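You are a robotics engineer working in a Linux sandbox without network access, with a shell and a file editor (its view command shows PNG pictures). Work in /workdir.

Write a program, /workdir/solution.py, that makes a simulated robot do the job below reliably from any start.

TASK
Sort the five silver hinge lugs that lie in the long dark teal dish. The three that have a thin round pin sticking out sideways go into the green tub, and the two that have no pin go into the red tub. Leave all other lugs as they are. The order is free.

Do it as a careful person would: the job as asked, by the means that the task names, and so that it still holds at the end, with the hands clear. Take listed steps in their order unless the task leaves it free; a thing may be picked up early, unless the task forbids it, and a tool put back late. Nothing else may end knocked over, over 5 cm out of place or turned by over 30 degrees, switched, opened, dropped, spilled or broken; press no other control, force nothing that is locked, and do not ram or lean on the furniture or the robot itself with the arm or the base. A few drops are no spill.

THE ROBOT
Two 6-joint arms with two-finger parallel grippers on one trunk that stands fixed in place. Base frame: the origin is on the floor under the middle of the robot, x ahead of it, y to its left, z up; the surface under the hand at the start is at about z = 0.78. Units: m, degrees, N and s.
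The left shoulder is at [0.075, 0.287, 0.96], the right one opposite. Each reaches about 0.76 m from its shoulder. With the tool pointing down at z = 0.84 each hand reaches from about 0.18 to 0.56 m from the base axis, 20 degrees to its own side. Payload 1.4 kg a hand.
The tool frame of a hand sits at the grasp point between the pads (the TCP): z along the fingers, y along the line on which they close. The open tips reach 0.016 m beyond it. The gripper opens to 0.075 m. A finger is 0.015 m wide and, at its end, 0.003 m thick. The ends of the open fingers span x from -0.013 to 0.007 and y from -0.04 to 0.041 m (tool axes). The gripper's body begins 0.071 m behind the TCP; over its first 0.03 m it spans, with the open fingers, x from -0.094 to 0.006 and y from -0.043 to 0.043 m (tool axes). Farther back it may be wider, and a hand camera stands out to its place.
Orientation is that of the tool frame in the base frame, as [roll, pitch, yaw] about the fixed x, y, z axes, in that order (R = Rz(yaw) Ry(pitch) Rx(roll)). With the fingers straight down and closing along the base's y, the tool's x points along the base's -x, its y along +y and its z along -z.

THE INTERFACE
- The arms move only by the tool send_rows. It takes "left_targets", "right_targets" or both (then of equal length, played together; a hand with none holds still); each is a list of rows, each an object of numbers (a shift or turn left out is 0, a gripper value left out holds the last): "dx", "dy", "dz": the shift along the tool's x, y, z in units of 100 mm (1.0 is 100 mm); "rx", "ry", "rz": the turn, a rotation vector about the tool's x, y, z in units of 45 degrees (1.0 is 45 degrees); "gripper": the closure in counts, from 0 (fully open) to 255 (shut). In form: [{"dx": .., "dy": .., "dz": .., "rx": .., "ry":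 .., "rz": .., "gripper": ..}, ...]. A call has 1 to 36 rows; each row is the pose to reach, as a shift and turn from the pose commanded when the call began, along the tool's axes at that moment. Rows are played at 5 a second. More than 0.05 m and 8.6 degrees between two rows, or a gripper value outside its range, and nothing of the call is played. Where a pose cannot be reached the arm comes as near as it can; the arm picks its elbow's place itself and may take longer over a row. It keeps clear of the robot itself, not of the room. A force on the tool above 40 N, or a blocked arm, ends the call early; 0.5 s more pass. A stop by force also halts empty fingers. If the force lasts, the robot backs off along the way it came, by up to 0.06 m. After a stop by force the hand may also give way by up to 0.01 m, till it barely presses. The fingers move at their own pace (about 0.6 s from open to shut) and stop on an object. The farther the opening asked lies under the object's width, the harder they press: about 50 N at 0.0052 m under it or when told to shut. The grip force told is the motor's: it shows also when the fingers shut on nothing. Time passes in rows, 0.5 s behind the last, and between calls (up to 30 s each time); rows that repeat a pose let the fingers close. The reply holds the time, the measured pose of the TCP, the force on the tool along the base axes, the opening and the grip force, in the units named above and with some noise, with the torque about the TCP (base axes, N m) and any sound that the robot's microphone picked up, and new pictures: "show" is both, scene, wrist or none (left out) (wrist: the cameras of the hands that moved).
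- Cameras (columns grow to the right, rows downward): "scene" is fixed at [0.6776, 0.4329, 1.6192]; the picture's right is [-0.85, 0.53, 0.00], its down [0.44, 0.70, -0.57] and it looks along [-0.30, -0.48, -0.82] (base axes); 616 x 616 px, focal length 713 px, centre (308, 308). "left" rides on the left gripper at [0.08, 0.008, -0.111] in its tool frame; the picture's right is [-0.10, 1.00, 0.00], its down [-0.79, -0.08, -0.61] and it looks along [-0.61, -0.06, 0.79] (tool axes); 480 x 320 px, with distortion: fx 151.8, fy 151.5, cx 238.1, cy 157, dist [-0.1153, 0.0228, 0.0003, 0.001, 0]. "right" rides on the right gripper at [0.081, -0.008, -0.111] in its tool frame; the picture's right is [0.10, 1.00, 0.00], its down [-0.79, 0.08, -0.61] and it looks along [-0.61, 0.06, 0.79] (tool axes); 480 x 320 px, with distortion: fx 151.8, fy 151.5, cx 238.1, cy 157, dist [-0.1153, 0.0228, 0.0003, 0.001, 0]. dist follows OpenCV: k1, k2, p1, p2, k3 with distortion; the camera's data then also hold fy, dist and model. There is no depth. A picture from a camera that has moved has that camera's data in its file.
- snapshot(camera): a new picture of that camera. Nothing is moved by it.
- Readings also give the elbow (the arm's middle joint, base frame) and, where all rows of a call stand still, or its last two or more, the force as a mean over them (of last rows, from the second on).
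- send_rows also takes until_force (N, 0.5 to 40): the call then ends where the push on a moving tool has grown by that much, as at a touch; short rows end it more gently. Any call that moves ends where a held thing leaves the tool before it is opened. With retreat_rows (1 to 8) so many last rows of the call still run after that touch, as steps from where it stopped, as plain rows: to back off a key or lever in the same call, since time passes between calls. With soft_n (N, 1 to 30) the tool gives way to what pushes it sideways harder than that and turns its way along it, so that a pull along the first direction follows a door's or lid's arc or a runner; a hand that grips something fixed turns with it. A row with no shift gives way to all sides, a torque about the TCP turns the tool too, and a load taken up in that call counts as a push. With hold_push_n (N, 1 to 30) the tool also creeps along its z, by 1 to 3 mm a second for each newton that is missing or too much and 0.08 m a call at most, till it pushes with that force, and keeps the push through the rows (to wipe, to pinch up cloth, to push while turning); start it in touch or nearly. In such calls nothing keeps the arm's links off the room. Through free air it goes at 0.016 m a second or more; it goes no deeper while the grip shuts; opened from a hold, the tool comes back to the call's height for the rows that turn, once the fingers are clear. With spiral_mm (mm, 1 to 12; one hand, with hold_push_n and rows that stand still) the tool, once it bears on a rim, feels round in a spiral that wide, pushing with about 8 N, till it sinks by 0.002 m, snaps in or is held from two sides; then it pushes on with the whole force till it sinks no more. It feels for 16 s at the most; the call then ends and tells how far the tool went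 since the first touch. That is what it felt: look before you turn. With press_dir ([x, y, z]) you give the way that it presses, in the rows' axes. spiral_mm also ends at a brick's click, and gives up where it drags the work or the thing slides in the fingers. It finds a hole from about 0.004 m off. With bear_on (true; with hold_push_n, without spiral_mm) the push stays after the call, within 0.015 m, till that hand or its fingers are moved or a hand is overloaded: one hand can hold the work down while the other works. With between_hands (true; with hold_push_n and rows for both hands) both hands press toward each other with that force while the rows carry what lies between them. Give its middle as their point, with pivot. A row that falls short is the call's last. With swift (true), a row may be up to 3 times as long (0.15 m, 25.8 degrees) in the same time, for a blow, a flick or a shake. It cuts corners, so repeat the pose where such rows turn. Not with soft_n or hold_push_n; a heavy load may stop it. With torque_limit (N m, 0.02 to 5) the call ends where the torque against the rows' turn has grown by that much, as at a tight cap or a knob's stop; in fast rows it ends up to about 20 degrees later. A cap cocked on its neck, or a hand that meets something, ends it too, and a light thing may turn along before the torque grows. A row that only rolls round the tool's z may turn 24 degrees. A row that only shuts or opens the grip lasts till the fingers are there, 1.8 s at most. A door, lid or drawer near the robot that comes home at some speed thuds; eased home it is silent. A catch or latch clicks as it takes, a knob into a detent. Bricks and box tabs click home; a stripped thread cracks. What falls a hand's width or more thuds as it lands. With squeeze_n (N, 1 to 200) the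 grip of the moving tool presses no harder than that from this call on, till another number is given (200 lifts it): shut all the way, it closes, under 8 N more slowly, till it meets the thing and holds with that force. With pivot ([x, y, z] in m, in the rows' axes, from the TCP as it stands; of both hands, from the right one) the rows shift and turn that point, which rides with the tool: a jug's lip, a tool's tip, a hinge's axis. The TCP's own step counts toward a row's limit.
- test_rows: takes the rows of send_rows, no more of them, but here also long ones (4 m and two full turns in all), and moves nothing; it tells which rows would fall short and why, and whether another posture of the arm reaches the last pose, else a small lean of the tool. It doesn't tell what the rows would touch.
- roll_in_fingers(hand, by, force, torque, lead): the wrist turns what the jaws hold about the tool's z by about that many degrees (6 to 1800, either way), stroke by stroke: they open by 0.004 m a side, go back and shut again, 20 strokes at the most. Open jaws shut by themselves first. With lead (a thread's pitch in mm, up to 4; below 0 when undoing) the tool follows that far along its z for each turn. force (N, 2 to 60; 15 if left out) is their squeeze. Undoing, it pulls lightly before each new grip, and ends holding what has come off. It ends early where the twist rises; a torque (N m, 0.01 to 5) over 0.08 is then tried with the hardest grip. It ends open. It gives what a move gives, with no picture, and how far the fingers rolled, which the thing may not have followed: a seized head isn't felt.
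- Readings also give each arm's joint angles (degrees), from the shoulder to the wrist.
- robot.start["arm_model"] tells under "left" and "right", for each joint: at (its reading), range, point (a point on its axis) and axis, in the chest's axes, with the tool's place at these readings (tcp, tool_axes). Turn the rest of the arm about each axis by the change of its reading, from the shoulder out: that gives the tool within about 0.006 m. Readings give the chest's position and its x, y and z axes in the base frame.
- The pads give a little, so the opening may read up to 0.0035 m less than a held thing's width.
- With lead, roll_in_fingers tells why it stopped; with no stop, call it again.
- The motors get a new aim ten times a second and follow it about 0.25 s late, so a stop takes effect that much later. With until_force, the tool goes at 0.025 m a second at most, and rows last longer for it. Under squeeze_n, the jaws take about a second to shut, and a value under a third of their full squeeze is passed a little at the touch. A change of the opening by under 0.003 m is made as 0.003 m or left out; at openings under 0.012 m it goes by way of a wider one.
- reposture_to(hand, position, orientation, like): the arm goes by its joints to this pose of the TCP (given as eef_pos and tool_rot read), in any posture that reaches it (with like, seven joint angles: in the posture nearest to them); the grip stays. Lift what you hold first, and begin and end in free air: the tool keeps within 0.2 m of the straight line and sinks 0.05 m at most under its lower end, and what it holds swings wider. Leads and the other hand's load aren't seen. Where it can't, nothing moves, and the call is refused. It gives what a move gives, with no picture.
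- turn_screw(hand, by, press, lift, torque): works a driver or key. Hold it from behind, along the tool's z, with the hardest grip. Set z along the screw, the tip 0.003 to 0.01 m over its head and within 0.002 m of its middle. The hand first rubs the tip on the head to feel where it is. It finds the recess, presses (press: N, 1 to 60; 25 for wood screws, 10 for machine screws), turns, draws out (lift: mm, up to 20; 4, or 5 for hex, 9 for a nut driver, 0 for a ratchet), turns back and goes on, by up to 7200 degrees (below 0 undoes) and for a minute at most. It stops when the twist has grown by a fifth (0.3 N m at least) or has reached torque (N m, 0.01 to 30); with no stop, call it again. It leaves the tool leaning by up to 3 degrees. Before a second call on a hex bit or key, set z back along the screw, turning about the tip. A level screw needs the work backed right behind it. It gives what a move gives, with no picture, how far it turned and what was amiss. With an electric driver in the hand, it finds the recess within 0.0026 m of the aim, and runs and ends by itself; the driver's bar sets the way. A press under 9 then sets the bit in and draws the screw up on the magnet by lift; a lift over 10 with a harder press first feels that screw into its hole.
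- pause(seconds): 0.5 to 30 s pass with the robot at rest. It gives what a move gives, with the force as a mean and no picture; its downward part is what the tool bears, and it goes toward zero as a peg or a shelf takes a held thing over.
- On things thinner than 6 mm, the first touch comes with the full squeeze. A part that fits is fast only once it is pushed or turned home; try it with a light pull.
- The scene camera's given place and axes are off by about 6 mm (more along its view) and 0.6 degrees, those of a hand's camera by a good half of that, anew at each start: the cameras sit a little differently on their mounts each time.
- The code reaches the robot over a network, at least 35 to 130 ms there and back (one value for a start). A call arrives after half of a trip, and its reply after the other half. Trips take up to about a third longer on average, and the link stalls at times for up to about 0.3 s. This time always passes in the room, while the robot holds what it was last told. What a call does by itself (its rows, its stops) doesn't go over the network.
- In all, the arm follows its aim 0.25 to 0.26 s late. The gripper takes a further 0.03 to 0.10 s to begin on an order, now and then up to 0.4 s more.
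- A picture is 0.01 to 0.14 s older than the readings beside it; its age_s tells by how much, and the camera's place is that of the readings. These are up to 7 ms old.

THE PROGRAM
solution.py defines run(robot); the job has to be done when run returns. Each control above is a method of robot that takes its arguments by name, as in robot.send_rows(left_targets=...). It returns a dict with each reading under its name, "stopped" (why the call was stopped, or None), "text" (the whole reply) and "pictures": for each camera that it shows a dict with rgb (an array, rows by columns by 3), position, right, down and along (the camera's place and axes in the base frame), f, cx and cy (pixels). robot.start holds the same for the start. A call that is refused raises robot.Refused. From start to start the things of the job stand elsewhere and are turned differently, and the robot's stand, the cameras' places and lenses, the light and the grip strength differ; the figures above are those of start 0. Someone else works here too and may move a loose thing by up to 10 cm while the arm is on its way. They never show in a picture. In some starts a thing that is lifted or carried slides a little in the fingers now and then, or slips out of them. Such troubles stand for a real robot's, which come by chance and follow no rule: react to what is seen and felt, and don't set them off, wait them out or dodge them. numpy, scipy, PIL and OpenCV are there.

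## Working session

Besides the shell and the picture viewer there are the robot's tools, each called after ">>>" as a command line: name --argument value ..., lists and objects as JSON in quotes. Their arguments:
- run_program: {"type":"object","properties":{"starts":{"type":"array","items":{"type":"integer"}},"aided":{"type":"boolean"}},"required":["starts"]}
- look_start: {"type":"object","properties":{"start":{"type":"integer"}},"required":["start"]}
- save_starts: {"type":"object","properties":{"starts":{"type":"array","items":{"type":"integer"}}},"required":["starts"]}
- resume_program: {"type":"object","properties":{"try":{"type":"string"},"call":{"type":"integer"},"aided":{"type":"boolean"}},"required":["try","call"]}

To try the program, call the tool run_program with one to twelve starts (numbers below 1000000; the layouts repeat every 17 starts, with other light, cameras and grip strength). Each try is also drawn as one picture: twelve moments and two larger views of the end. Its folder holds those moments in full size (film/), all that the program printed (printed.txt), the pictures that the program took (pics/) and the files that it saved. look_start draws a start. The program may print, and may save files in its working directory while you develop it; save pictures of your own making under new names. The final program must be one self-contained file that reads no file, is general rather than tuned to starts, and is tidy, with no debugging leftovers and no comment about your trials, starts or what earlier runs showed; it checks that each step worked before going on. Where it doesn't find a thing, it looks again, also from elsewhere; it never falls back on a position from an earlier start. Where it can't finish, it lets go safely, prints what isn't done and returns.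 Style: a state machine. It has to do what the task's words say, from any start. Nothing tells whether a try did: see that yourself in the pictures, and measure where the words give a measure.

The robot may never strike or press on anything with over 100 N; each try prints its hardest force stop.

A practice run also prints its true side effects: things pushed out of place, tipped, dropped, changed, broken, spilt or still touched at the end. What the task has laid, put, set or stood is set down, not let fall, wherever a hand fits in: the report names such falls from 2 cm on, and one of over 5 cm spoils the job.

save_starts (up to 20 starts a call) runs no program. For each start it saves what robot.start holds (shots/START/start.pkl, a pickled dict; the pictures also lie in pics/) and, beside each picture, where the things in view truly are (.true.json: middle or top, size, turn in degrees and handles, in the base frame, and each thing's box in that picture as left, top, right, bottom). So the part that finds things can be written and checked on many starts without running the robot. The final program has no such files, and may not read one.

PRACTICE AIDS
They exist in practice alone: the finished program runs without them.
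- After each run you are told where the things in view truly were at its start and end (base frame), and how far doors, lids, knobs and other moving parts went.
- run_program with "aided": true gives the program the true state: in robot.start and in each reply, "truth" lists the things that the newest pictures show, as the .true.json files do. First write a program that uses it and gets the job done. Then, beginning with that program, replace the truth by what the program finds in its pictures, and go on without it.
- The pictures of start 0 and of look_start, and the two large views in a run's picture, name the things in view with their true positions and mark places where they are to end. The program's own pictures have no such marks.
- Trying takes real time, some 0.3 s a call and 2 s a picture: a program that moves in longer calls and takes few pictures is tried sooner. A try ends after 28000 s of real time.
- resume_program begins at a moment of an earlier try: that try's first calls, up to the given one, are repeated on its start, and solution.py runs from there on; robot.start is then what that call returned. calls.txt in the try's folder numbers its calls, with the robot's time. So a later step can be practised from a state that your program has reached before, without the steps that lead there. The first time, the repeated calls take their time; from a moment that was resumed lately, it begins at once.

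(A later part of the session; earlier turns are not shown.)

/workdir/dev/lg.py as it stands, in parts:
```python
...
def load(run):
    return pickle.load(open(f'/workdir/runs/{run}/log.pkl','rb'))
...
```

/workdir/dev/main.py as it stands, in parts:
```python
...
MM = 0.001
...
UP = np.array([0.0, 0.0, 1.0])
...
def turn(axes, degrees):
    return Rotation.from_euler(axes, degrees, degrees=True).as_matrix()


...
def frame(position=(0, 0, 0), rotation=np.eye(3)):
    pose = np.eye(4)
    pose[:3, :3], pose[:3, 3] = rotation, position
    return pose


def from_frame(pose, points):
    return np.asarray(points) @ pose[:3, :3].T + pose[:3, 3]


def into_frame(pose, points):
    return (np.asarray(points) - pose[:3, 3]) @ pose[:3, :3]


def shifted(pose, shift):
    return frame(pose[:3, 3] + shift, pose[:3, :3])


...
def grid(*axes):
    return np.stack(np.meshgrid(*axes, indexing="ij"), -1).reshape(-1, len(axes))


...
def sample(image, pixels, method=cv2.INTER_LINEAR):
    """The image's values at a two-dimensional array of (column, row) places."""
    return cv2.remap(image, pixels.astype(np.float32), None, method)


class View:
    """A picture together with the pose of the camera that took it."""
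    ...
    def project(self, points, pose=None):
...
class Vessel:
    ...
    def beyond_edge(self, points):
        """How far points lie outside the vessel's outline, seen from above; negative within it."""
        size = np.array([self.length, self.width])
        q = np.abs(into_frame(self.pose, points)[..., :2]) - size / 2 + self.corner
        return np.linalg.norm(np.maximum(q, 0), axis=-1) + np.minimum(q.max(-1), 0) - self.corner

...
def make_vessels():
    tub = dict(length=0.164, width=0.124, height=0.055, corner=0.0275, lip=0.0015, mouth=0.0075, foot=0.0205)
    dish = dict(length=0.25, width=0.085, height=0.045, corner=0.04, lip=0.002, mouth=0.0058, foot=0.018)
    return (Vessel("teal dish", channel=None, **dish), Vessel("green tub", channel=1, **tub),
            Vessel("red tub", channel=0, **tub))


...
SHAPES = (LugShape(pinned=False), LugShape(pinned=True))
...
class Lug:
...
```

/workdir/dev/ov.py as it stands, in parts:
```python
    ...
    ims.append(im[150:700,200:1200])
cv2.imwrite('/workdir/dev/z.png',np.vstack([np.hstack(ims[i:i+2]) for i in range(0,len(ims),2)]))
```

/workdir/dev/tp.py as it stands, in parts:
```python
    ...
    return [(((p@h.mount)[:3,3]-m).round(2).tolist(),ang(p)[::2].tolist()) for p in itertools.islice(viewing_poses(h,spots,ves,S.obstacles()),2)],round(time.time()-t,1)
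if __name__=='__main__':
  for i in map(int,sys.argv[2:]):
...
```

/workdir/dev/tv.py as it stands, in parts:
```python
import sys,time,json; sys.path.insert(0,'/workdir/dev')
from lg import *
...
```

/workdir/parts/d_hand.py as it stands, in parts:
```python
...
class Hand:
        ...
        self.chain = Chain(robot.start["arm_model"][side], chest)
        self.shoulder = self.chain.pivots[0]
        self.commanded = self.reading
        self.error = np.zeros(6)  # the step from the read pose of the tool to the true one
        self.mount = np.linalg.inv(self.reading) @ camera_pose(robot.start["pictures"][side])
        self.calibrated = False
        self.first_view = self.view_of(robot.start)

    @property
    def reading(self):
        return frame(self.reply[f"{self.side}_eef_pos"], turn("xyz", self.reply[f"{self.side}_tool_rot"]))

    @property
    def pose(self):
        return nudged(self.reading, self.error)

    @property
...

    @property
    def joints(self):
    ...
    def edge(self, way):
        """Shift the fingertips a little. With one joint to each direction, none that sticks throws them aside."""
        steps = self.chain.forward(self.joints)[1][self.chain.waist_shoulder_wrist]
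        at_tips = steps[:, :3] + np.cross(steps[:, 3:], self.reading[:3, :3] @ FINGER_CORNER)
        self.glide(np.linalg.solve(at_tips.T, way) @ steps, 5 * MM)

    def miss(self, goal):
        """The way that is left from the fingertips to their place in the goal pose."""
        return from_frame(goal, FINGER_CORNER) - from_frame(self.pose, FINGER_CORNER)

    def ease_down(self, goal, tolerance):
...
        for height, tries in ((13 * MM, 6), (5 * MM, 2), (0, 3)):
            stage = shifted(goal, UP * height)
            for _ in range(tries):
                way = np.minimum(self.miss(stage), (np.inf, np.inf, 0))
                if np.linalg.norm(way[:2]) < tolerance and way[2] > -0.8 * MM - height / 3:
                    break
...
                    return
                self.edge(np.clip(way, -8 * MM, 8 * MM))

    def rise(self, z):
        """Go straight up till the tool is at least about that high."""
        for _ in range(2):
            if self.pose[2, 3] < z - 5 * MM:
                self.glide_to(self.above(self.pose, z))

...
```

```bash
cd /workdir && cat parts/f_machine.py; cat dev/harness.py; cat dev/build.sh
```

```text
# ------------------------------------------------------------------------------- the state machine

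WANTED = {True: 3, False: 2}  # how many lugs have a pin, and how many have none
WORK_CENTRE, WORK_REACH = np.array([0.5, 0, TABLE_Z]), 0.36
MOST_SETBACKS = 20
MOST_STEPS = 300


class State(enum.Enum):
    FIND_VESSELS = enum.auto()
    SURVEY = enum.auto()
    CHOOSE = enum.auto()
    INSPECT = enum.auto()
    PLAN = enum.auto()
    APPROACH = enum.auto()
    GRASP = enum.auto()
    CARRY = enum.auto()
    SET_DOWN = enum.auto()
    VERIFY = enum.auto()
    SEARCH_TABLE = enum.auto()
    RECOVER = enum.auto()
    FINISH = enum.auto()
    DONE = enum.auto()


class Sorter:
    """Each state is the method of the same name; it returns the next state or raises a Setback."""

    def __init__(self, robot):
        self.robot = robot
        self.hands = [Hand(robot, "left"), Hand(robot, "right")]
        self.hand = self.hands[0]  # the one at work; the other one is parked
        self.aligned = set()  # the hands whose error has been measured against the vessels
        self.vessels = self.dish, self.green, self.red = make_vessels()
        self.to_survey = [self.dish]  # vessels whose contents have to be looked at afresh
        self.lugs = []
        self.lug = self.target = self.grasping = self.placing = None
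        self.failed_poses = []
        self.last_seen = WORK_CENTRE  # where to begin looking for a missing lug
        self.searched = []
        self.verified = False
        self.setbacks = 0

    def run(self):
        state = State.FIND_VESSELS
        for steps in itertools.count():
            if self.setbacks >= MOST_SETBACKS or steps >= MOST_STEPS:
                state = State.FINISH
            try:
                state = getattr(self, state.name.lower())()
            except (Setback, self.robot.Refused) as setback:
                print(f"{state.name}: {setback}")
                self.setbacks += 1
                state = State.DONE if state is State.FINISH else State.RECOVER
            if state is State.DONE:
                return self.report()

    # States

    def find_vessels(self):
        """Find the dish and the tubs with the scene camera or, failing that, with the hands' cameras."""
        for hand in self.hands:
            self.park(hand)
        self.aligned.clear()
        missing = list(self.vessels)
        for view, doubt in self.overviews():
            for vessel in list(missing):
                seen = vessel.locate(view, WORK_CENTRE, WORK_REACH, doubt)
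                if seen is not None:
                    self.relocate(vessel, vessel.grounded(seen, view.eye))
                    missing.remove(vessel)
            if not missing:
                return State.SURVEY
        raise Setback(f"the {missing[0].name} is not to be seen")

    def survey(self):
        while self.to_survey:
            vessel = self.to_survey[0]
            self.examine(vessel, vessel.ring(vessel.foot + 5 * MM, 10 * MM)[::6])
            self.to_survey.pop(0)
        return State.CHOOSE

    def choose(self):
        misplaced = [lug for lug in self.lugs if lug.vessel is not self.tub_for(lug)]
        if not misplaced:
            return State.VERIFY
        self.lug = min(misplaced, key=lambda lug: (lug.failures, -lug.middle[1]))
        return State.INSPECT

    def inspect(self):
        """Make sure of the chosen lug's kind and pose from close by."""
        self.examine(self.lug.vessel, spots_round(self.lug.middle, 12 * MM))
        if self.lug not in self.lugs:
            raise Setback("the lug is no longer where it was")
        return State.CHOOSE if self.lug.vessel is self.tub_for(self.lug) else State.PLAN

    def plan(self):
        """Find a hand that can take the lug to its tub, or else to the dish, which both hands reach."""
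        lug, obstacles = self.lug, self.obstacles()
        for target in (vessel for vessel in (self.tub_for(lug), self.dish) if vessel is not lug.vessel):
            for hand in self.nearest_hands(target.middle):
                for grasp in itertools.islice(grasp_plans(lug, hand, obstacles, self.failed_poses), 2):
                    if placing_plan(grasp, lug, target, obstacles, self.failed_poses):
                        self.grasping, self.target = grasp, target
                        return State.APPROACH
        raise Setback("there is no way to take the lug")

    def approach(self):
        plan, hand = self.grasping, self.use(self.grasping.hand)
        hand.travel(hand.above(plan.pose, TRAVEL_Z), WIDE_OPEN)
        self.track(self.align(self.landmark(self.lug.middle)))
        hand.grip(plan.opening)
        return State.GRASP

    def grasp(self):
        plan, hand = self.grasping, self.hand
        self.verified, self.searched = False, []
        hand.glide_to(hand.above(plan.pose, TRAVEL_Z - 15 * MM))
        hand.glide_to(shifted(plan.pose, UP * LAST_LOOK))
        self.track(self.realign(self.landmark(self.lug.middle)))
        hand.ease_down(plan.pose, 1.2 * MM)
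        if np.linalg.norm(hand.miss(plan.pose)) > 4 * MM:
            self.shun(plan.pose, "the fingers did not get down beside the lug")
        hand.grip(0)
        if not hand.holds:
            self.shun(plan.pose, "the fingers shut on nothing")
        return State.CARRY

    def carry(self):
        hand = self.hand
        hand.rise(TRAVEL_Z)
        self.check_hold()
        self.placing = placing_plan(self.grasping, self.lug, self.target, self.obstacles(), self.failed_poses)
        if self.placing is None:
            raise Setback(f"the {hand.side} hand cannot reach into the {self.target.name}")
        hand.travel(hand.above(self.placing.pose, TRAVEL_Z))
        self.align(self.target)
        self.check_hold()
        return State.SET_DOWN

    def set_down(self):
        plan, hand = self.placing, self.hand
        hand.glide_to(hand.above(plan.pose, TRAVEL_Z - 15 * MM))
        hand.glide_to(shifted(plan.pose, UP * LAST_LOOK))
        self.realign(self.target)
        hand.ease_down(plan.pose, 3 * MM)
        if hand.miss(plan.pose)[2] < -(10 + 6 * min(self.lug.failures, 3)) * MM:
            self.shun(plan.pose, f"the lug did not get down to the floor of the {self.target.name}")
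        self.lug.pose, self.lug.vessel = hand.pose @ plan.held, self.target
        self.release()
        self.to_survey = [self.target]
        return State.SURVEY

    def verify(self):
        """Look into all vessels once more, and count."""
        if not self.verified:
            self.verified, self.to_survey = True, [self.green, self.dish, self.red]
            return State.SURVEY
        return State.FINISH if len(self.lugs) >= sum(WANTED.values()) else State.SEARCH_TABLE

    def search_table(self):
        """Look for a missing lug on the next patch of the table round the vessels."""
        spots = self.dish.middle + grid(*[np.arange(-3, 4) * PATCH] * 2, [0])
        spots = [spot for spot in spots[self.within_bounds(spots, PATCH / 3)]
                 if all(np.linalg.norm(spot - other) > PATCH / 2 for other in self.searched)]
        if not spots:
            return State.FINISH
        spot = min(spots, key=lambda spot: np.linalg.norm(spot - self.last_seen))
        self.searched.append(spot)
        self.examine(None, spots_round(spot + UP * 6 * MM, PATCH / 2))
        return State.CHOOSE

    def recover(self):
        """Try again with a lug that is still held, later by putting it back; else look at everything anew."""
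        hand = self.hand
        if self.lug:
            self.lug.failures += 1
        if hand.holds:
            self.target = self.dish if self.lug.failures % 4 == 3 else self.tub_for(self.lug)
            return State.CARRY
        self.last_seen = at_height(hand.pose, TABLE_Z)[:3, 3]
        self.to_survey = [self.green, self.red, self.dish]
        return State.FIND_VESSELS

    def finish(self):
        hand = self.hand
        if hand.holds:
            hand.ease_down(at_height(hand.pose, Vessel.floor + FINGER_CORNER[2] + 5 * MM), 5 * MM)
            self.release()
        self.park(hand)
        return State.DONE

    def report(self):
        for tub, wanted in ((self.green, WANTED[True]), (self.red, WANTED[False])):
            right = sum(lug.vessel is tub is self.tub_for(lug) for lug in self.lugs)
            print(f"{'Done' if right == wanted else 'NOT DONE'}: {right} of {wanted} lugs seen in the {tub.name}.")
        for lug in self.lugs:
            if lug.vessel is not self.tub_for(lug):
                place = f"in the {lug.vessel.name}" if lug.vessel else "on the table"
                print(f"NOT DONE: a lug for the {self.tub_for(lug).name} was last seen {place}.")

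    # What is where

    def tub_for(self, lug):
        return self.green if lug.shape.pinned else self.red

    def obstacles(self):
        return Obstacles(self.vessels, [lug for lug in self.lugs if lug is not self.lug])

    def nearest_hands(self, point):
        return sorted(self.hands, key=lambda hand: np.linalg.norm(hand.shoulder - point))

    def landmark(self, point):
        return min(self.vessels, key=lambda vessel: vessel.beyond_edge(point))

    def within_bounds(self, points, margin=0.0):
        """Whether a lug from the dish could have got to these points. Lugs beyond are not ours."""
        return np.any([vessel.beyond_edge(points) < (0.11 if vessel is self.dish else 0.05) + margin
                       for vessel in self.vessels], 0)

    def relocate(self, vessel, pose):
        for lug in self.lugs:
            if lug.vessel is vessel:
                lug.pose = pose @ np.linalg.inv(vessel.pose) @ lug.pose
        vessel.pose = pose

    def take_stock(self, expected, found):
        """Replace the expected lugs by those found, keeping what is known of each, and settle their kinds."""
        for lug in found:
            twins = [twin for twin in expected if np.linalg.norm(twin.middle - lug.middle) < 15 * MM]
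            if twins:
                twins[0].pose = lug.pose
                twins[0].pin_evidence += lug.pin_evidence
                expected.remove(twins[0])
            else:
                self.lugs.append(lug)
        self.lugs = [lug for lug in self.lugs if lug not in expected]
        left = dict(WANTED)
        for lug in sorted(self.lugs, key=lambda lug: -abs(lug.pin_evidence)):
            pinned = bool(lug.pin_evidence > 0)
            if left[pinned] <= 0 < left[not pinned]:
                pinned = not pinned
            left[pinned] -= 1
            lug.shape = SHAPES[pinned]

    # Looking

    def overviews(self):
        picture = self.robot.snapshot(camera="scene")["pictures"]["scene"]
        yield View(picture, camera_pose(picture)), DOUBT_IN_SCENE
        for hand, share in itertools.product(self.hands, (0.8, 0.2)):
            place = (hand.shoulder[0] + 0.28, share * hand.shoulder[1], TABLE_Z + 0.19)
            self.use(hand).travel(frame(place, tool_turn(0, 10)))
            yield hand.look(), DOUBT_ON_ARRIVAL

    def examine(self, vessel, spots):
        """Look at spots in a vessel, or on the table, from two sides and note the lugs that show."""
        middle = spots.mean(0)
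        landmark, hand = vessel or self.landmark(middle), self.use(self.nearest_hands(middle)[0])
        views = []
        for pose in itertools.islice(viewing_poses(hand, spots, landmark, self.obstacles()), 2):
            hand.travel(pose, WIDE_OPEN)
            views.append(self.align(landmark))
        if not views:
            raise Setback(f"the {hand.side} hand cannot get a view of {middle[:2].round(3)}")

        def covered(points):
            if vessel:
                return vessel.beyond_edge(points) < -vessel.foot / 2
            return self.within_bounds(points) & (np.linalg.norm(points - middle, axis=-1) < PATCH)

        chart = self.chart(vessel, views, middle)
        expected = [lug for lug in self.lugs if lug.vessel is vessel and (vessel or covered(lug.middle))]
        self.take_stock(expected, chart.lugs(covered(chart.plane)))

    def chart(self, vessel, views, middle):
        return vessel_map(vessel, views) if vessel else table_map(self.vessels, views, middle, PATCH)

    def align(self, vessel):
        """Take a picture with the hand, and correct the hand's pose by where the rim shows in it."""
        hand = self.hand
        if hand.opening > 0.9 * WIDE_OPEN and not hand.calibrated:
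            hand.calibrate()
        view = hand.look()
        seen = vessel.locate(view, vessel.middle, 0.13, DOUBT_ON_ARRIVAL)
        if seen is None:
            raise Setback(f"the rim of the {vessel.name} does not show")
        change = step_between(vessel.pose, seen)
        if hand in self.aligned and (np.linalg.norm(change[:2]) > 30 * MM or abs(change[5]) > np.radians(8)):
            self.relocate(vessel, vessel.grounded(seen, view.eye))
            raise Setback(f"the {vessel.name} is no longer where it was")
        hand.correct(view, vessel.pose, seen)
        self.aligned.add(hand)
        return view

    def realign(self, vessel):
        """Do the same after a short move, where little can have changed and less of the rim may show."""
        view = self.hand.look()
        share, seen = vessel.fit(view, vessel.pose, DOUBT_ON_THE_SPOT)
        if share < LEAST_RIM_SHARE / 2 or np.linalg.norm(seen[:3, 3] - vessel.middle) > 15 * MM:
            raise Setback(f"the rim of the {vessel.name} does not show where it was")
        if share > LEAST_RIM_SHARE:
            self.hand.correct(view, vessel.pose, seen)
        return view

    def track(self, view):
        """Check that the lug still lies as it did."""
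        lug = self.lug
        seen = self.chart(lug.vessel, [view], lug.middle).refine(lug.shape, lug.pose)
        self.tracked = seen

    # Moving

    def park(self, hand):
        hand.rise(TRAVEL_Z)
        place = (hand.shoulder[0] + 0.24, 1.1 * hand.shoulder[1], TABLE_Z + 0.2)
        hand.travel(frame(place, tool_turn(0, 10)), WIDE_OPEN)

    def use(self, hand):
        if hand is not self.hand:
            self.park(self.hand)
            self.hand = hand
        return hand

    def check_hold(self):
        if not self.hand.holds:
            raise Setback("the lug is no longer between the fingers")

    def shun(self, pose, reason):
        self.failed_poses.append(pose)
        raise Setback(reason)

    def release(self):
        self.hand.grip(self.hand.opening + 2 * RELEASE_GAP)
        self.hand.rise(TRAVEL_Z)


def run(robot):
    Sorter(robot).run()


# ======================= development harness =======================
import pickle, time, traceback
np.set_printoptions(suppress=True, precision=4, linewidth=200)
NM = {'teal dish': 'dish', 'green tub': 'good tub', 'red tub': 'scrap tub'}
class Abort(BaseException): pass

class Rec:
    def __init__(s, robot):
        s.r = robot; s.start = robot.start; s.Refused = robot.Refused; s.log = []; s.truth = robot.start.get('truth'); s.state = ''; s.stops = 0; s.surveys = []; s.V = {}; s.t0 = time.time()
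        s.add('start', {}, robot.start)
    def add(s, name, kw, r):
        q = dict(r); q['pictures'] = {k: dict(p, rgb=cv2.imencode('.png', p['rgb'], [cv2.IMWRITE_PNG_COMPRESSION, 1])[1]) for k, p in r.get('pictures', {}).items()}
        if not r.get('pictures'): q.pop('truth', None)
        s.log.append((name, kw, q, s.state))
        if r.get('pictures') and r.get('truth'):
            s.truth = r['truth']
            for t in s.truth:
                if 'tub' in t['name'] or 'dish' in t['name']:
                    o = s.V.get(t['name'], t); s.V[t['name']] = t
                    if np.linalg.norm(np.subtract(o['centre'], t['centre'])) > .0012 or abs(o['yaw'] - t['yaw']) > 1: print('   ** TRUE MOVE', len(s.log) - 1, s.state, t['name'], np.subtract(t['centre'], o['centre']) * 1e3, t['yaw'] - o['yaw'])
    def __getattr__(s, name):
        def f(**kw):
            if len(s.log) > MAX_CALLS or s.stops > 8: raise Abort()
            r = getattr(s.r, name)(**kw); s.add(name, kw, r); s.stops += bool(r.get('stopped'))
            for line in r['text'].split('\n'):
                if any(w in line for w in ('sound', 'hear', 'out of reach', 'stopped')): print('   !!', len(s.log) - 1, line[:230])
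            return r
        return f

def describe(l):
    p = l.pose if l.vessel is None else np.linalg.inv(l.vessel.pose) @ l.pose
    return f"{'P' if l.shape.pinned else 'n'}{l.pin_evidence:+.0f} {(p[:3,3]*1e3).round(1)} {heading(p[:3,0]):.0f} " + (f"up{l.pose[2,:3].round(1)} " if l.pose[2, 2] < .97 else '') + f"g{l.gain:.0f} m{l.match:.2f}"

def pack(v):
    return dict(rgb=cv2.imencode('.png', v.rgb.astype(np.uint8))[1], pose=v.pose.copy(), focal=v.focal, centre=v.centre, distortion=v.distortion, clear=np.packbits(v.clear))
ang = lambda p: Rotation.from_matrix(p[:3, :3] @ FINGERS_DOWN).as_euler('yxz', degrees=True).round(0) + 0

def to_believed(vessel):
    t = [t for k, t in REC.V.items() if NM[vessel.name] in k][0]; yaw = t['yaw']
    if abs(wrapped(yaw - heading(vessel.pose[:3, 0]))) > 90: yaw += 180
    return vessel.pose @ np.linalg.inv(frame(np.r_[t['centre'][:2], .78], turn('z', yaw)))

def instrument(rec, S):
    for st in State:
        n = st.name.lower()
        if hasattr(S, n):
            def wrap(f, n=n):
                def g():
                    rec.state = n; t = time.process_time(); k = len(rec.log) - 1
                    out = f(); note = ''
                    if n == 'plan':
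                        g_ = S.grasping; note = f'{describe(S.lug)} | {g_.hand.side} {g_.pose[:3,3]} {ang(g_.pose)} open {g_.opening:.4f} r{getattr(g_,"rating",0):.1f} -> {S.target.name}'
                    if n in ('grasp', 'carry'): note = f'width {S.hand.opening}'
                    if n == 'carry': note += f' {into_frame(S.target.pose, S.placing.pose[:3,3])} {ang(S.placing.pose)} clear {S.obstacles().from_walls(from_frame(S.placing.pose, hand_points(.02)))*1e3:.1f} elbow {np.degrees(S.hand.joints[2]):.0f}'
                    if n not in ('choose', 'verify'): print(f'[{n} {k}-{len(rec.log)-1} cpu={time.process_time()-t:.1f}]', note)
                    return out
                return g
            setattr(S, n, wrap(getattr(S, n)))
    _chart, _stock, _track = S.chart, S.take_stock, S.track
    def chart(vessel, views, middle):
        lm = vessel or S.landmark(middle)
        rec.surveys.append(dict(vessel=S.vessels.index(vessel) if vessel else None, poses=[v.pose.copy() for v in S.vessels], middle=middle, views=[pack(v) for v in views], truth=rec.truth, W=to_believed(lm) if rec.truth else None, call=len(rec.log) - 1, state=rec.state, lug=(S.lug.shape.pinned, S.lug.pose.copy()) if S.lug else None))
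        return _chart(vessel, views, middle)
    def stock(expected, found):
        d = rec.surveys[-1]; vessel = None if d['vessel'] is None else S.vessels[d['vessel']]
        print('   seen', vessel.name if vessel else d['middle'], ' ; '.join(describe(l) for l in found))
        if rec.truth and vessel:
            out = []
            for t in rec.truth:
                if 'lug' in t['name'] and vessel.beyond_edge(from_frame(d['W'], t['centre'])) < 0:
                    sh = SHAPES['pinless' not in t['name']]
                    l = Lug(sh, d['W'] @ frame(t['centre'], turn('z', t['yaw'])) @ frame((-.009, .005 * sh.pinned, -.008)), vessel, 200, 1)
                    near = [f for f in found if np.linalg.norm(f.middle - l.middle) < (.004 if t['tilt'] < 5 else .02)]
                    if not near or near[0].shape is not sh: print('   ** MISREAD', describe(l), t['tilt'])
                    if near and (t['tilt'] > 5 or near[0].pose[2, 2] > .98): l = near[0]; l.shape = sh
                    l.pin_evidence = 20 if sh.pinned else -20; out.append(l)
            if len(found) > len(out): print('   ** GHOST')
            if USE_TRUTH: found = out
        return _stock(expected, found)
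    def track(view):
        before = S.lug.pose.copy()
        try: return _track(view)
        finally: print('   track', (step_between(before, S.tracked.pose) * np.repeat([1e3, 57.3], 3)).round(1), f'g{S.tracked.gain:.0f} m{S.tracked.match:.2f}')
    S.chart, S.take_stock, S.track = chart, stock, track
    for h in S.hands:
        def patch(h):
            _c, _e, _k = h.correct, h.ease_down, h.calibrate
            def correct(view, true, seen):
                e = h.error.copy(); _c(view, true, seen); print('   align', h.side[0], round(LAST_SHARE, 2), ((h.error - e) * np.repeat([1e3, 57.3], 3)).round(1))
            def ease(goal, tol):
                k = len(rec.log); _e(goal, tol); print('   miss', (h.miss(goal) * 1e3).round(1), 'calls', len(rec.log) - k)
                if rec.truth: h.look()
            def cal(): _k(); print('   calibrated', h.calibrated, h.mount[:3, 3])
            h.correct, h.ease_down, h.calibrate = correct, ease, cal
        patch(h)

_fit = Vessel.fit
def fit(*a):
    global LAST_SHARE
    out = _fit(*a); LAST_SHARE = out[0]; return out
Vessel.fit = fit

def run(robot):
    global REC
    REC = Rec(robot)
    try:
        S = Sorter(REC); instrument(REC, S); main(S)
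    except (Exception, Abort): print(traceback.format_exc())
    pickle.dump(REC.log, open('log.pkl', 'wb')); pickle.dump(REC.surveys, open('surveys.pkl', 'wb'))
    print(' ' * 2600); print('END setbacks', S.setbacks, [(l.shape.pinned, l.vessel.name if l.vessel else None) for l in S.lugs], f'{time.time()-REC.t0:.0f}s real')

def main(S): S.run()
USE_TRUTH = False
MAX_CALLS = 600
#!/bin/sh
cd /workdir; cat parts/*.py > dev/main.py; cp dev/main.py solution.py
if [ "$1" != final ]; then cat dev/harness.py >> solution.py; for f in "$@"; do cat dev/$f.py >> solution.py; done; fi
python3 -m py_compile solution.py
```

```bash
cd /workdir && python3 - <<'E'
import re
p='parts/d_hand.py'; s=open(p).read()
old=s[s.index('    def ease_down(self'):s.index('    def rise(self')]
new='''    def ease_down(self, goal, tolerance):
        """Work the fingertips down to a near goal, keeping them straight over it, unless they are blocked."""
        usual_lag = self.lag
        for height, tries in ((13 * MM, 6), (5 * MM, 2), (0, 3)):
            stage = shifted(goal, UP * height)
            for _ in range(tries):
                way = np.minimum(self.miss(stage), (np.inf, np.inf, 0))
                if np.linalg.norm(way[:2]) < tolerance and way[2] > -0.8 * MM - height / 3:
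                    break
                if self.lag > usual_lag + 9 * MM:
                    return
                self.edge(np.clip(way, -8 * MM, 8 * MM))

'''
s=s.replace(old,new)
s=s.replace('''    @property
    def joints(self):''','''    @property
    def lag(self):
        return self.reading[2, 3] - self.commanded[2, 3]

    @property
    def joints(self):''')
open(p,'w').write(s)
E
cat dev/aid.py; dev/build.sh aid; ls runs | tail -20
```

```text
USE_TRUTH = True
MOST_SETBACKS = 4
002_start0
003_start0
005_start0
006_start1
006_start2
006_start3
006_start4
006_start5
006_start6
```

>>> run_program --starts '[1]' --aided true

```text
start 1: the program ran to its end; ended at 301 s after 213 calls; force stops 0; side effects: none; picture: runs/007_start1/film.png
truly, at the start (base frame, m): hinge lug middle [0.385, 0.084, 0.792], turned -90.0 degrees; good tub middle [0.538, 0.099, 0.807], turned -173.0 degrees; hinge lug middle [0.385, 0.0, 0.792], turned -90.0 degrees; hinge lug middle [0.385, -0.084, 0.792], turned -90.0 degrees; pinless hinge lug middle [0.39, 0.042, 0.792], turned -90.0 degrees; scrap tub middle [0.563, -0.151, 0.807], turned -96.0 degrees; pinless hinge lug middle [0.39, -0.042, 0.792], turned -90.0 degrees; hinge lug middle [0.441, 0.487, 0.808], turned 80.0 degrees; hinge lug middle [0.438, 0.461, 0.808], turned 158.0 degrees; mirrored hinge lug middle [0.398, 0.534, 0.788], turned -172.0 degrees; hinge lug middle [0.444, 0.464, 0.802], turned 34.0 degrees; hinge lug middle [0.43, 0.476, 0.781], turned 114.0 degrees; dark teal weighing dish middle [0.39, 0.0, 0.802], turned -90.0 degrees; hinge lug middle [0.462, 0.463, 0.814], turned 107.0 degrees; hinge lug middle [0.439, 0.518, 0.8], turned 131.0 degrees; hinge lug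 middle [0.462, 0.495, 0.803], turned 97.0 degrees
truly, at the end (base frame, m): hinge lug middle [0.536, 0.098, 0.792], turned -93.0 degrees; good tub middle [0.538, 0.099, 0.807], turned -173.0 degrees; hinge lug middle [0.508, 0.091, 0.792], turned -69.0 degrees; hinge lug middle [0.584, 0.084, 0.792], turned -68.0 degrees; pinless hinge lug middle [0.562, -0.156, 0.792], turned -88.0 degrees; scrap tub middle [0.563, -0.151, 0.807], turned -96.0 degrees; pinless hinge lug middle [0.562, -0.19, 0.792], turned -9.0 degrees; hinge lug middle [0.438, 0.461, 0.808], turned 158.0 degrees; hinge lug middle [0.444, 0.464, 0.802], turned 34.0 degrees; hinge lug middle [0.462, 0.463, 0.814], turned 107.0 degrees; hinge lug middle [0.447, 0.453, 0.781], turned -154.0 degrees; hinge lug middle [0.43, 0.476, 0.781], turned 114.0 degrees; hinge lug middle [0.482, 0.437, 0.806], turned -125.0 degrees; hinge lug middle [0.482, 0.435, 0.796], turned 138.0 degrees; hinge lug middle [0.469, 0.451, 0.793], turned -81.0 degrees; hinge lug middle [0.496, 0.443, 0.795], turned 113.0 degrees
truly, parts that move: count key slides from 0 (shut) to 5 (open) mm: -0 at the start, -0 to -0 on the way, -0 at the end; reset key slides from 0 (shut) to 5 (open) mm: -0 at the start, -0 to -0 on the way, -0 at the end
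                                                                                                                                                                                                                                                                                                                                                                                                                                                                                                                                                                                                                                                                                                                                                                                                                                                                                                                                                                                                                                                                                                                                                                                                                                                                                                                                                                                                                                                                                                                                                                                                                                                                                                                                                                                                                                                                                                                                                                                                                                                                                                                                                                                                                                                                                                                                                                                                                                                                  
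END setbacks 0 [(True, 'green tub'), (True, 'green tub'), (True, 'green tub'), (False, 'red tub'), (False, 'red tub')] 373s real
```

```bash
cd /workdir && grep -v '^ *$' runs/007_start1/printed.txt | cut -c1-260
```

```text
[find_vessels 0-3 cpu=0.8] 
   calibrated True [ 0.0792 -0.0056 -0.1136]
   align r 1.0 [  0.7 -12.9   3.8  -3.3   0.3   1.2]
   align r 1.0 [ 2.7 -4.5 -8.8 -0.5  1.5  0.2]
   seen teal dish P+7 [-8.9  0.5  4. ] -0 g216 m0.97 ; n-15 [32.8 -0.2  4.4] 3 g183 m0.97 ; P+2 [74.5  0.6  4.3] 1 g147 m0.95 ; n-18 [-50.3   0.7   3.7] -1 g185 m0.96 ; P+4 [-91.6   1.2   3.7] -4 g144 m0.95
[survey 3-9 cpu=5.3] 
   calibrated True [ 0.0808  0.0088 -0.1088]
   align l 0.99 [0.  4.  3.7 0.9 2.4 0.1]
   align l 0.99 [ 0.9  2.1 -8.   0.5  1.  -0.9]
   seen teal dish P+15 [-93.4   0.4   4. ] -1 g243 m0.98 ; n-24 [-51.1   0.1   3.8] 1 g174 m0.97 ; P+16 [-9.   0.4  3.7] 0 g157 m0.95 ; n-28 [32.5  0.2  4.3] 1 g72 m0.91 ; n-14 [71.8  3.6 18. ] -54 up[-0.5 -0.2 -0.8] g57 m0.81
   ** MISREAD P+0 [75. -0.  4.] 0 g200 m1.00 0
[inspect 9-15 cpu=6.3] 
[plan 15-15 cpu=2.6] P+40 [-93.4   0.4   4. ] -1 g144 m0.95 | left [0.3878 0.0865 0.8063] [-17.   7.   0.] open 0.0196 r11.7 -> green tub
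   align l 0.98 [-2.6  0.7 -0.6  0.1 -0.9  0.4]
   track [ 0.3  0.1 -0.2 -1.2 -0.7 -0.5] g299 m0.99
[approach 15-18 cpu=0.2] 
   align l 0.86 [ 1.9 -1.   0.3 -0.5 -0.  -0.4]
   track [-0.9 -0.1  0.4  0.5  4.2  3.7] g98 m0.96
   miss [ 0.9 -0.5  1. ] calls 6
[grasp 18-29 cpu=0.2] width 0.0089
   align l 0.98 [-1.6  0.8  1.8 -0.4  0.3 -0. ]
[carry 29-33 cpu=1.0] width 0.0089 [-0.0003  0.005   0.0262] [-17.   0.  -2.] clear 16.3 elbow 61
   align l 1.0 [ 1.8  1.4  0.7 -0.3  0.1 -0.2]
   miss [-1.1  0.1 -1.5] calls 5
[set_down 33-45 cpu=0.2] 
   align l 0.96 [-0.2  1.3 -1.5  0.4  0.4  0.4]
   align l 1.0 [-1.9 -0.8  1.9 -1.  -0.3 -0.3]
   seen green tub P+2 [3.8 6.5 4.3] -100 g215 m0.96
[survey 45-49 cpu=1.5] 
   align l 1.0 [ 0.7 -4.3  4.7  1.7 -1.4  1.2]
   align l 1.0 [ 0.8  4.  -7.1 -0.4  0.1 -0.9]
   seen teal dish n-24 [32.6 -0.2  5.4] 3 g200 m0.98 ; P+7 [-9.   0.3  5. ] 1 g191 m0.95 ; P+9 [74.1  0.6  5.2] 1 g129 m0.93 ; n-10 [-50.2  -0.4   5. ] 2 g160 m0.95
[inspect 49-53 cpu=4.6] 
[plan 53-53 cpu=2.9] n-60 [-50.2  -0.4   5. ] 2 g185 m0.96 | right [0.3789 0.0469 0.806 ] [-24.   0.   2.] open 0.0214 r11.6 -> red tub
   align r 0.45 [ 0.7 -2.1 -1.7 -0.3 -0.9  0.1]
   track [-0.4  0.3 -0.6  0.3 -4.5 -2.1] g244 m0.98
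[approach 53-57 cpu=0.7] 
   align r 0.91 [ 1.5  0.4  1.4 -0.1  0.4 -0. ]
   track [-2.2 -0.9  0.2 -1.6  1.4  7.4] g23 m0.93
   miss [-0.7  0.2 -0.2] calls 7
[grasp 57-69 cpu=0.2] width 0.0089
   align r 0.95 [-3.7 11.6 -0.2  1.8  2.1  0.2]
[carry 69-73 cpu=0.8] width 0.0089 [0.004  0.0116 0.026 ] [-24.   0.   2.] clear 15.2 elbow 75
   align r 0.89 [ 1.1  1.2  0.7  0.1  0.1 -0.1]
   miss [ 1.5  1.1 -0.7] calls 3
[set_down 73-83 cpu=0.1] 
   align r 0.93 [-3.1 -3.1 -1.  -0.1  0.1  0.2]
   align r 0.98 [-0.2  4.   1.9  0.6 -0.7  0.1]
   seen red tub n-15 [3.2 0.9 3.9] -171 g196 m0.97
[survey 83-87 cpu=1.6] 
   align l 1.0 [ 1.   1.9  0.6 -0.5 -0.1  0. ]
   align l 1.0 [-2.5 -5.9  0.9  0.7  0.4  0.2]
   seen teal dish n-25 [32.2 -0.4  5.4] 4 g195 m0.97 ; P+6 [-9.5 -0.4  5. ] 2 g179 m0.94 ; P+3 [73.8  0.5  5.2] 1 g109 m0.92
[inspect 87-92 cpu=5.3] 
[plan 92-92 cpu=3.1] P+80 [-9.5 -0.4  5. ] 2 g216 m0.97 | left [0.3891 0.0061 0.806 ] [-24.   0.   3.] open 0.0211 r13.5 -> green tub
   align l 0.99 [ 3.3  4.8 -5.9  0.5  0.1 -0.9]
   track [ 0.6 -0.2 -0.6 -1.5 -5.5 -3. ] g273 m0.98
[approach 92-95 cpu=0.1] 
   align l 0.92 [ 1.9  1.2  0.7 -0.1  0.2  0.2]
   track [-1.5 -0.6  0.2 -2.5  1.2  3.4] g53 m0.93
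   miss [0.4 0.1 0.3] calls 5
[grasp 95-105 cpu=0.2] width 0.0089
   align l 1.0 [-5.7 -4.   3.5 -0.7  0.8  0.1]
[carry 105-109 cpu=1.1] width 0.0089 [-0.0315  0.0048  0.0257] [-24.   0.  21.] clear 12.8 elbow 80
   align l 0.93 [ 1.3  0.9 -0.3 -0.5  0.   0. ]
   miss [-0.6  0.3 -0.7] calls 4
[set_down 109-120 cpu=0.1] 
   align l 0.99 [ 1.2  0.9  2.   0.3 -0.   0.4]
   align l 1.0 [-1.6  0.3  1.5 -1.1 -0.2 -0.2]
   seen green tub P+1 [4.  6.6 4. ] -100 g199 m0.96 ; P+0 [-28.5   5.3   4.1] -76 g195 m0.96
[survey 120-124 cpu=2.6] 
   align r 1.0 [ 0.8 -6.5  7.  -1.9 -1.5 -0.7]
   align r 1.0 [ 0.8 -6.6 -5.4  0.9 -0.2  0.6]
   seen teal dish n-8 [33.3  0.4 17.3] -3 up[-0.3 -0.5 -0.8] g169 m0.94 ; n-0 [74.3 -1.1  5.9] 5 g157 m0.96
   ** MISREAD P+0 [75. -0.  4.] 0 g200 m1.00 0
   ** MISREAD n+0 [33.  0.  4.] 0 g200 m1.00 0
[inspect 124-129 cpu=4.6] 
[plan 129-129 cpu=2.9] n-100 [33.  0.  4.] 0 g183 m0.97 | right [ 0.3886 -0.0365  0.8058] [-17.   0.   1.] open 0.0210 r13.9 -> red tub
   align r 0.94 [ 1.4  1.8 -2.1 -1.2  1.2 -0.8]
   track [ 0.  -0.3  0.2  0.1  0.5 -0.5] g274 m0.99
[approach 129-132 cpu=0.2] 
   align r 0.88 [ 1.4  0.   0.6  0.  -0.1 -0.1]
   track [-0.6  0.3  0.5  0.9  2.8  2.1] g209 m0.97
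   miss [ 0.5  0.  -0.1] calls 4
[grasp 132-141 cpu=0.2] width 0.0089
   align r 0.93 [-0.9 10.2  0.9  2.5  0.4  0.6]
[carry 141-145 cpu=1.1] width 0.0089 [-0.0416  0.0053  0.0258] [-17.   0.  82.] clear 14.1 elbow 60
   align r 0.87 [0.7 1.3 1.2 0.3 0.7 0.4]
   miss [-1.2 -0.  -1.4] calls 6
[set_down 145-158 cpu=0.1] 
   align r 0.94 [-3.2 -4.1 -2.9 -1.  -0.1 -0.2]
   align r 0.96 [-0.5  4.1  0.8  0.2 -0.   0.2]
   seen red tub n-18 [3.2 0.6 3.9] -173 g230 m0.97 ; n-28 [-38.9   4.5   4. ] -93 g193 m0.98
[survey 158-162 cpu=2.6] 
   align r 1.0 [ 2.5 -7.5  5.3 -1.5  0.2 -0.6]
   align r 1.0 [-1.1  0.9 -6.9  0.2 -0.5 -0. ]
   seen teal dish P-0 [76.5 -1.3  4.7] -1 g185 m0.97
[inspect 162-166 cpu=1.5] 
[plan 166-166 cpu=3.2] P+120 [76.5 -1.3  4.7] -1 g147 m0.95 | left [ 0.3885 -0.0844  0.8044] [-17.  -7.   0.] open 0.0377 r8.4 -> green tub
   align l 0.94 [ 6.3  0.7 -8.9  2.8 -1.1  0.2]
   track [ 1.2  0.2 -0.7  2.9 -3.7  0.2] g258 m0.98
[approach 166-170 cpu=0.2] 
   align l 0.9 [ 0.5 -0.1  0.5 -0.2  0.2 -0. ]
   track [-0.1  0.6 -0.2  4.4  2.6  4.6] g127 m0.95
   miss [0.6 0.6 0.6] calls 5
[grasp 170-180 cpu=0.2] width 0.0089
   align l 0.99 [-5.6 -2.2  2.6 -1.4  0.9 -0.7]
[carry 180-184 cpu=1.5] width 0.0089 [ 0.0367 -0.0117  0.0253] [-29. -11.  20.] clear 7.2 elbow 76
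   align l 1.0 [ 0.5  1.2  0.6 -0.4 -0.  -0.1]
   miss [ 0.5 -0.3 -0. ] calls 4
[set_down 184-195 cpu=0.1] 
   align l 1.0 [0.2 1.6 3.9 0.2 0.1 0.9]
   align l 1.0 [-1.8 -0.7  1.6 -1.2 -0.1 -0.3]
   seen green tub P+4 [-28.3   5.2   4. ] -76 g226 m0.97 ; P+4 [4.1 6.5 3.9] -100 g221 m0.97 ; n+4 [ 45.3 -11.7   5.3] -67 g119 m0.95
   ** MISREAD P+0 [ 46.3 -10.5   4. ] -75 g200 m1.00 0
[survey 195-199 cpu=3.6] 
   align l 0.97 [ 1.6  0.3 -1.3  1.   0.2 -0.1]
   align l 1.0 [-1.8 -0.4  0.6 -1.  -0.2  0.1]
   seen green tub P+10 [4.1 6.5 4.2] -100 g245 m0.97 ; P+6 [-28.3   5.4   4.2] -76 g235 m0.97 ; n-4 [ 45.6 -11.6   5.1] -67 g131 m0.96
   ** MISREAD P+0 [ 46.3 -10.5   4. ] -75 g200 m1.00 0
   align r 1.0 [-0.8 -2.4  6.2 -0.  -1.7  0.3]
   align r 1.0 [ 2.3 -3.5 -5.5 -0.3  0.8  0.1]
   seen teal dish 
   align r 0.98 [-2.5 10.9  0.9  1.6  1.1  0.2]
   align r 1.0 [-1.   2.9  1.   0.   0.3 -0.3]
   seen red tub n-25 [-39.5   4.5   4.2] -91 g223 m0.99 ; n-18 [2.7 0.6 4. ] -174 g215 m0.97
[survey 199-212 cpu=6.8] 
[finish 212-213 cpu=0.0] 
Done: 3 of 3 lugs seen in the green tub.
Done: 2 of 2 lugs seen in the red tub.
END setbacks 0 [(True, 'green tub'), (True, 'green tub'), (True, 'green tub'), (False, 'red tub'), (False, 'red tub')] 373s real
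```

View /workdir/runs/007_start1/film.png

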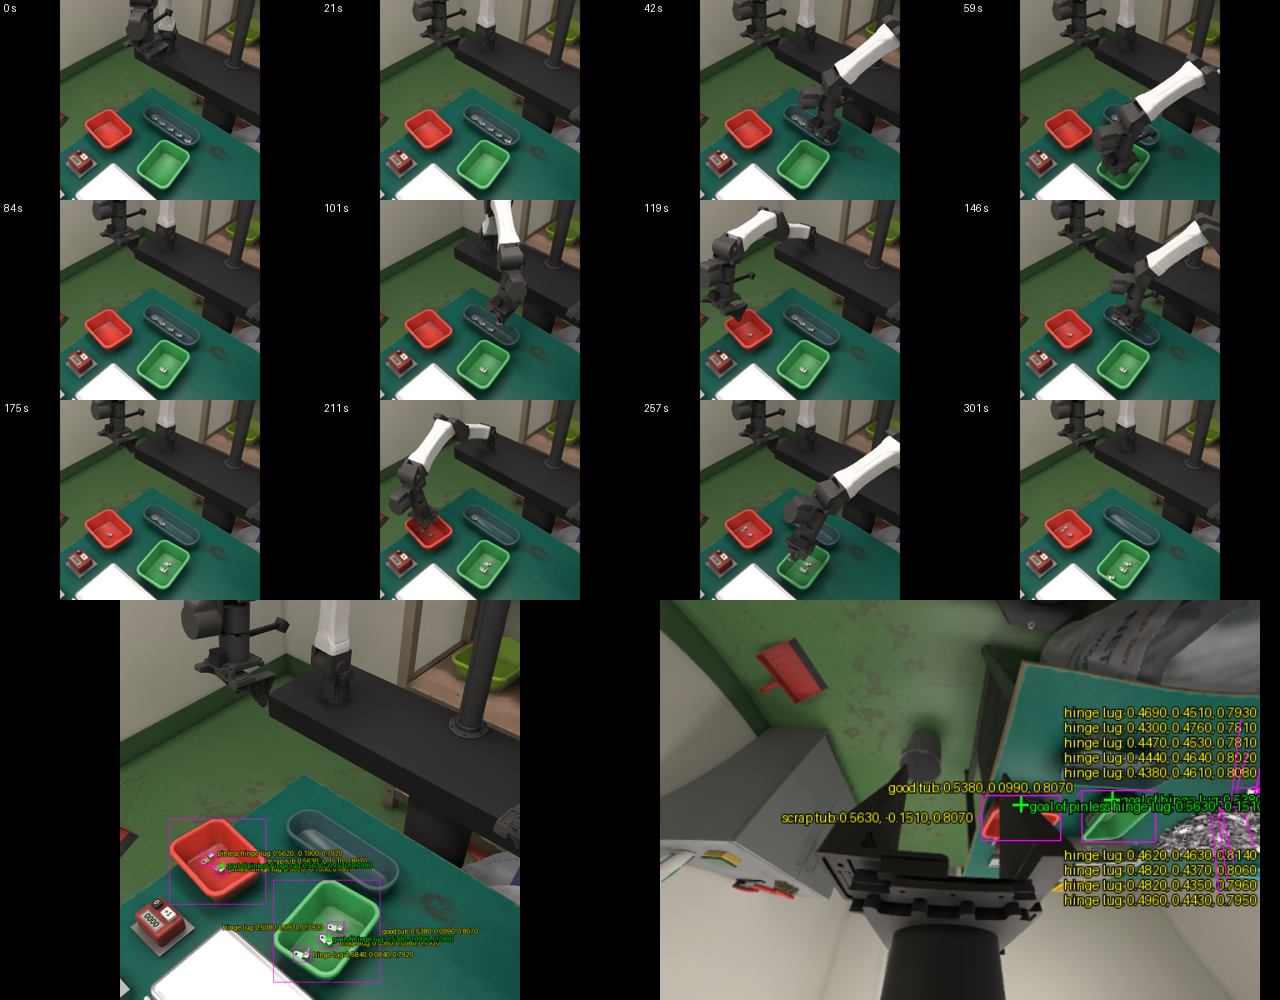

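```bash
cd /workdir && cat > dev/sv.py <<'E'
import sys, pickle, glob; sys.path.insert(0, '/workdir/dev')
from main import *
np.set_printoptions(suppress=True, precision=3, linewidth=200)
def unpack(p):
    v = View.__new__(View); v.rgb = cv2.imdecode(p['rgb'], 1).astype(np.float32); v.pose = p['pose']; v.focal = p['focal']; v.centre = p['centre']; v.distortion = p['distortion']
    v.clear = np.unpackbits(p['clear']).reshape(v.rgb.shape[:2]) > 0
    return v
def surveys(run):
    for d in pickle.load(open(f'/workdir/runs/{run}/surveys.pkl', 'rb')):
        V = make_vessels()
        for v, p in zip(V, d['poses']): v.pose = p
        d['V'] = V; d['ves'] = None if d['vessel'] is None else V[d['vessel']]; d['run'] = run
        yield d
def views(d): return [unpack(p) for p in d['views']]
def true_lugs(d):
    out = []
    for t in d['truth']:
        if 'lug' in t['name'] and (d['ves'].beyond_edge(from_frame(d['W'], t['centre'])) < 0 if d['ves'] else np.linalg.norm(from_frame(d['W'], t['centre']) - d['middle']) < .12 and all(v.beyond_edge(from_frame(d['W'], t['centre'])) > 0 for v in d['V'])):
            sh = SHAPES['pinless' not in t['name']]
            l = Lug(sh, d['W'] @ frame(t['centre'], turn('z', t['yaw'])) @ frame((-.009, .005 * sh.pinned, -.008)), d['ves']); l.tilt = t['tilt']; l.centre = from_frame(d['W'], t['centre']); out.append(l)
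    return out
def crop(v, p, r=22, k=5):
    c = v.project(p); g = grid(np.arange(-r * k, r * k) / k + c[1], np.arange(-r * k, r * k) / k + c[0]).reshape(2 * r * k, -1, 2)[..., ::-1]
    return np.clip(sample(v.rgb, np.ascontiguousarray(g), cv2.INTER_CUBIC), 0, 255).astype(np.uint8)
def montage(ims, cols, name='/workdir/dev/z.png'):
    ims = ims + [0 * ims[0]] * (-len(ims) % cols)
    cv2.imwrite(name, np.vstack([np.hstack(ims[i:i + cols]) for i in range(0, len(ims), cols)])[..., ::-1])
def label(im, s):
    im = np.ascontiguousarray(im); cv2.putText(im, s, (2, 11), 0, .38, (255, 255, 0), 1); return im
if __name__ == '__main__':
    ims = []
    for d in surveys(sys.argv[1]):
        if d['call'] in map(int, sys.argv[2:]):
            for v in views(d):
                for l in true_lugs(d):
                    if l.shape.pinned: ims.append(label(crop(v, l.middle, 22, 4), f"{d['call']} {(into_frame(l.pose, v.eye)*1e3).round().astype(int)}"))
    montage(ims, 7)
E
export OMP_NUM_THREADS=1; python3 dev/sv.py 007_start1 9 15 17 49 124 129 166 169 199
```

```text
(no output)
```

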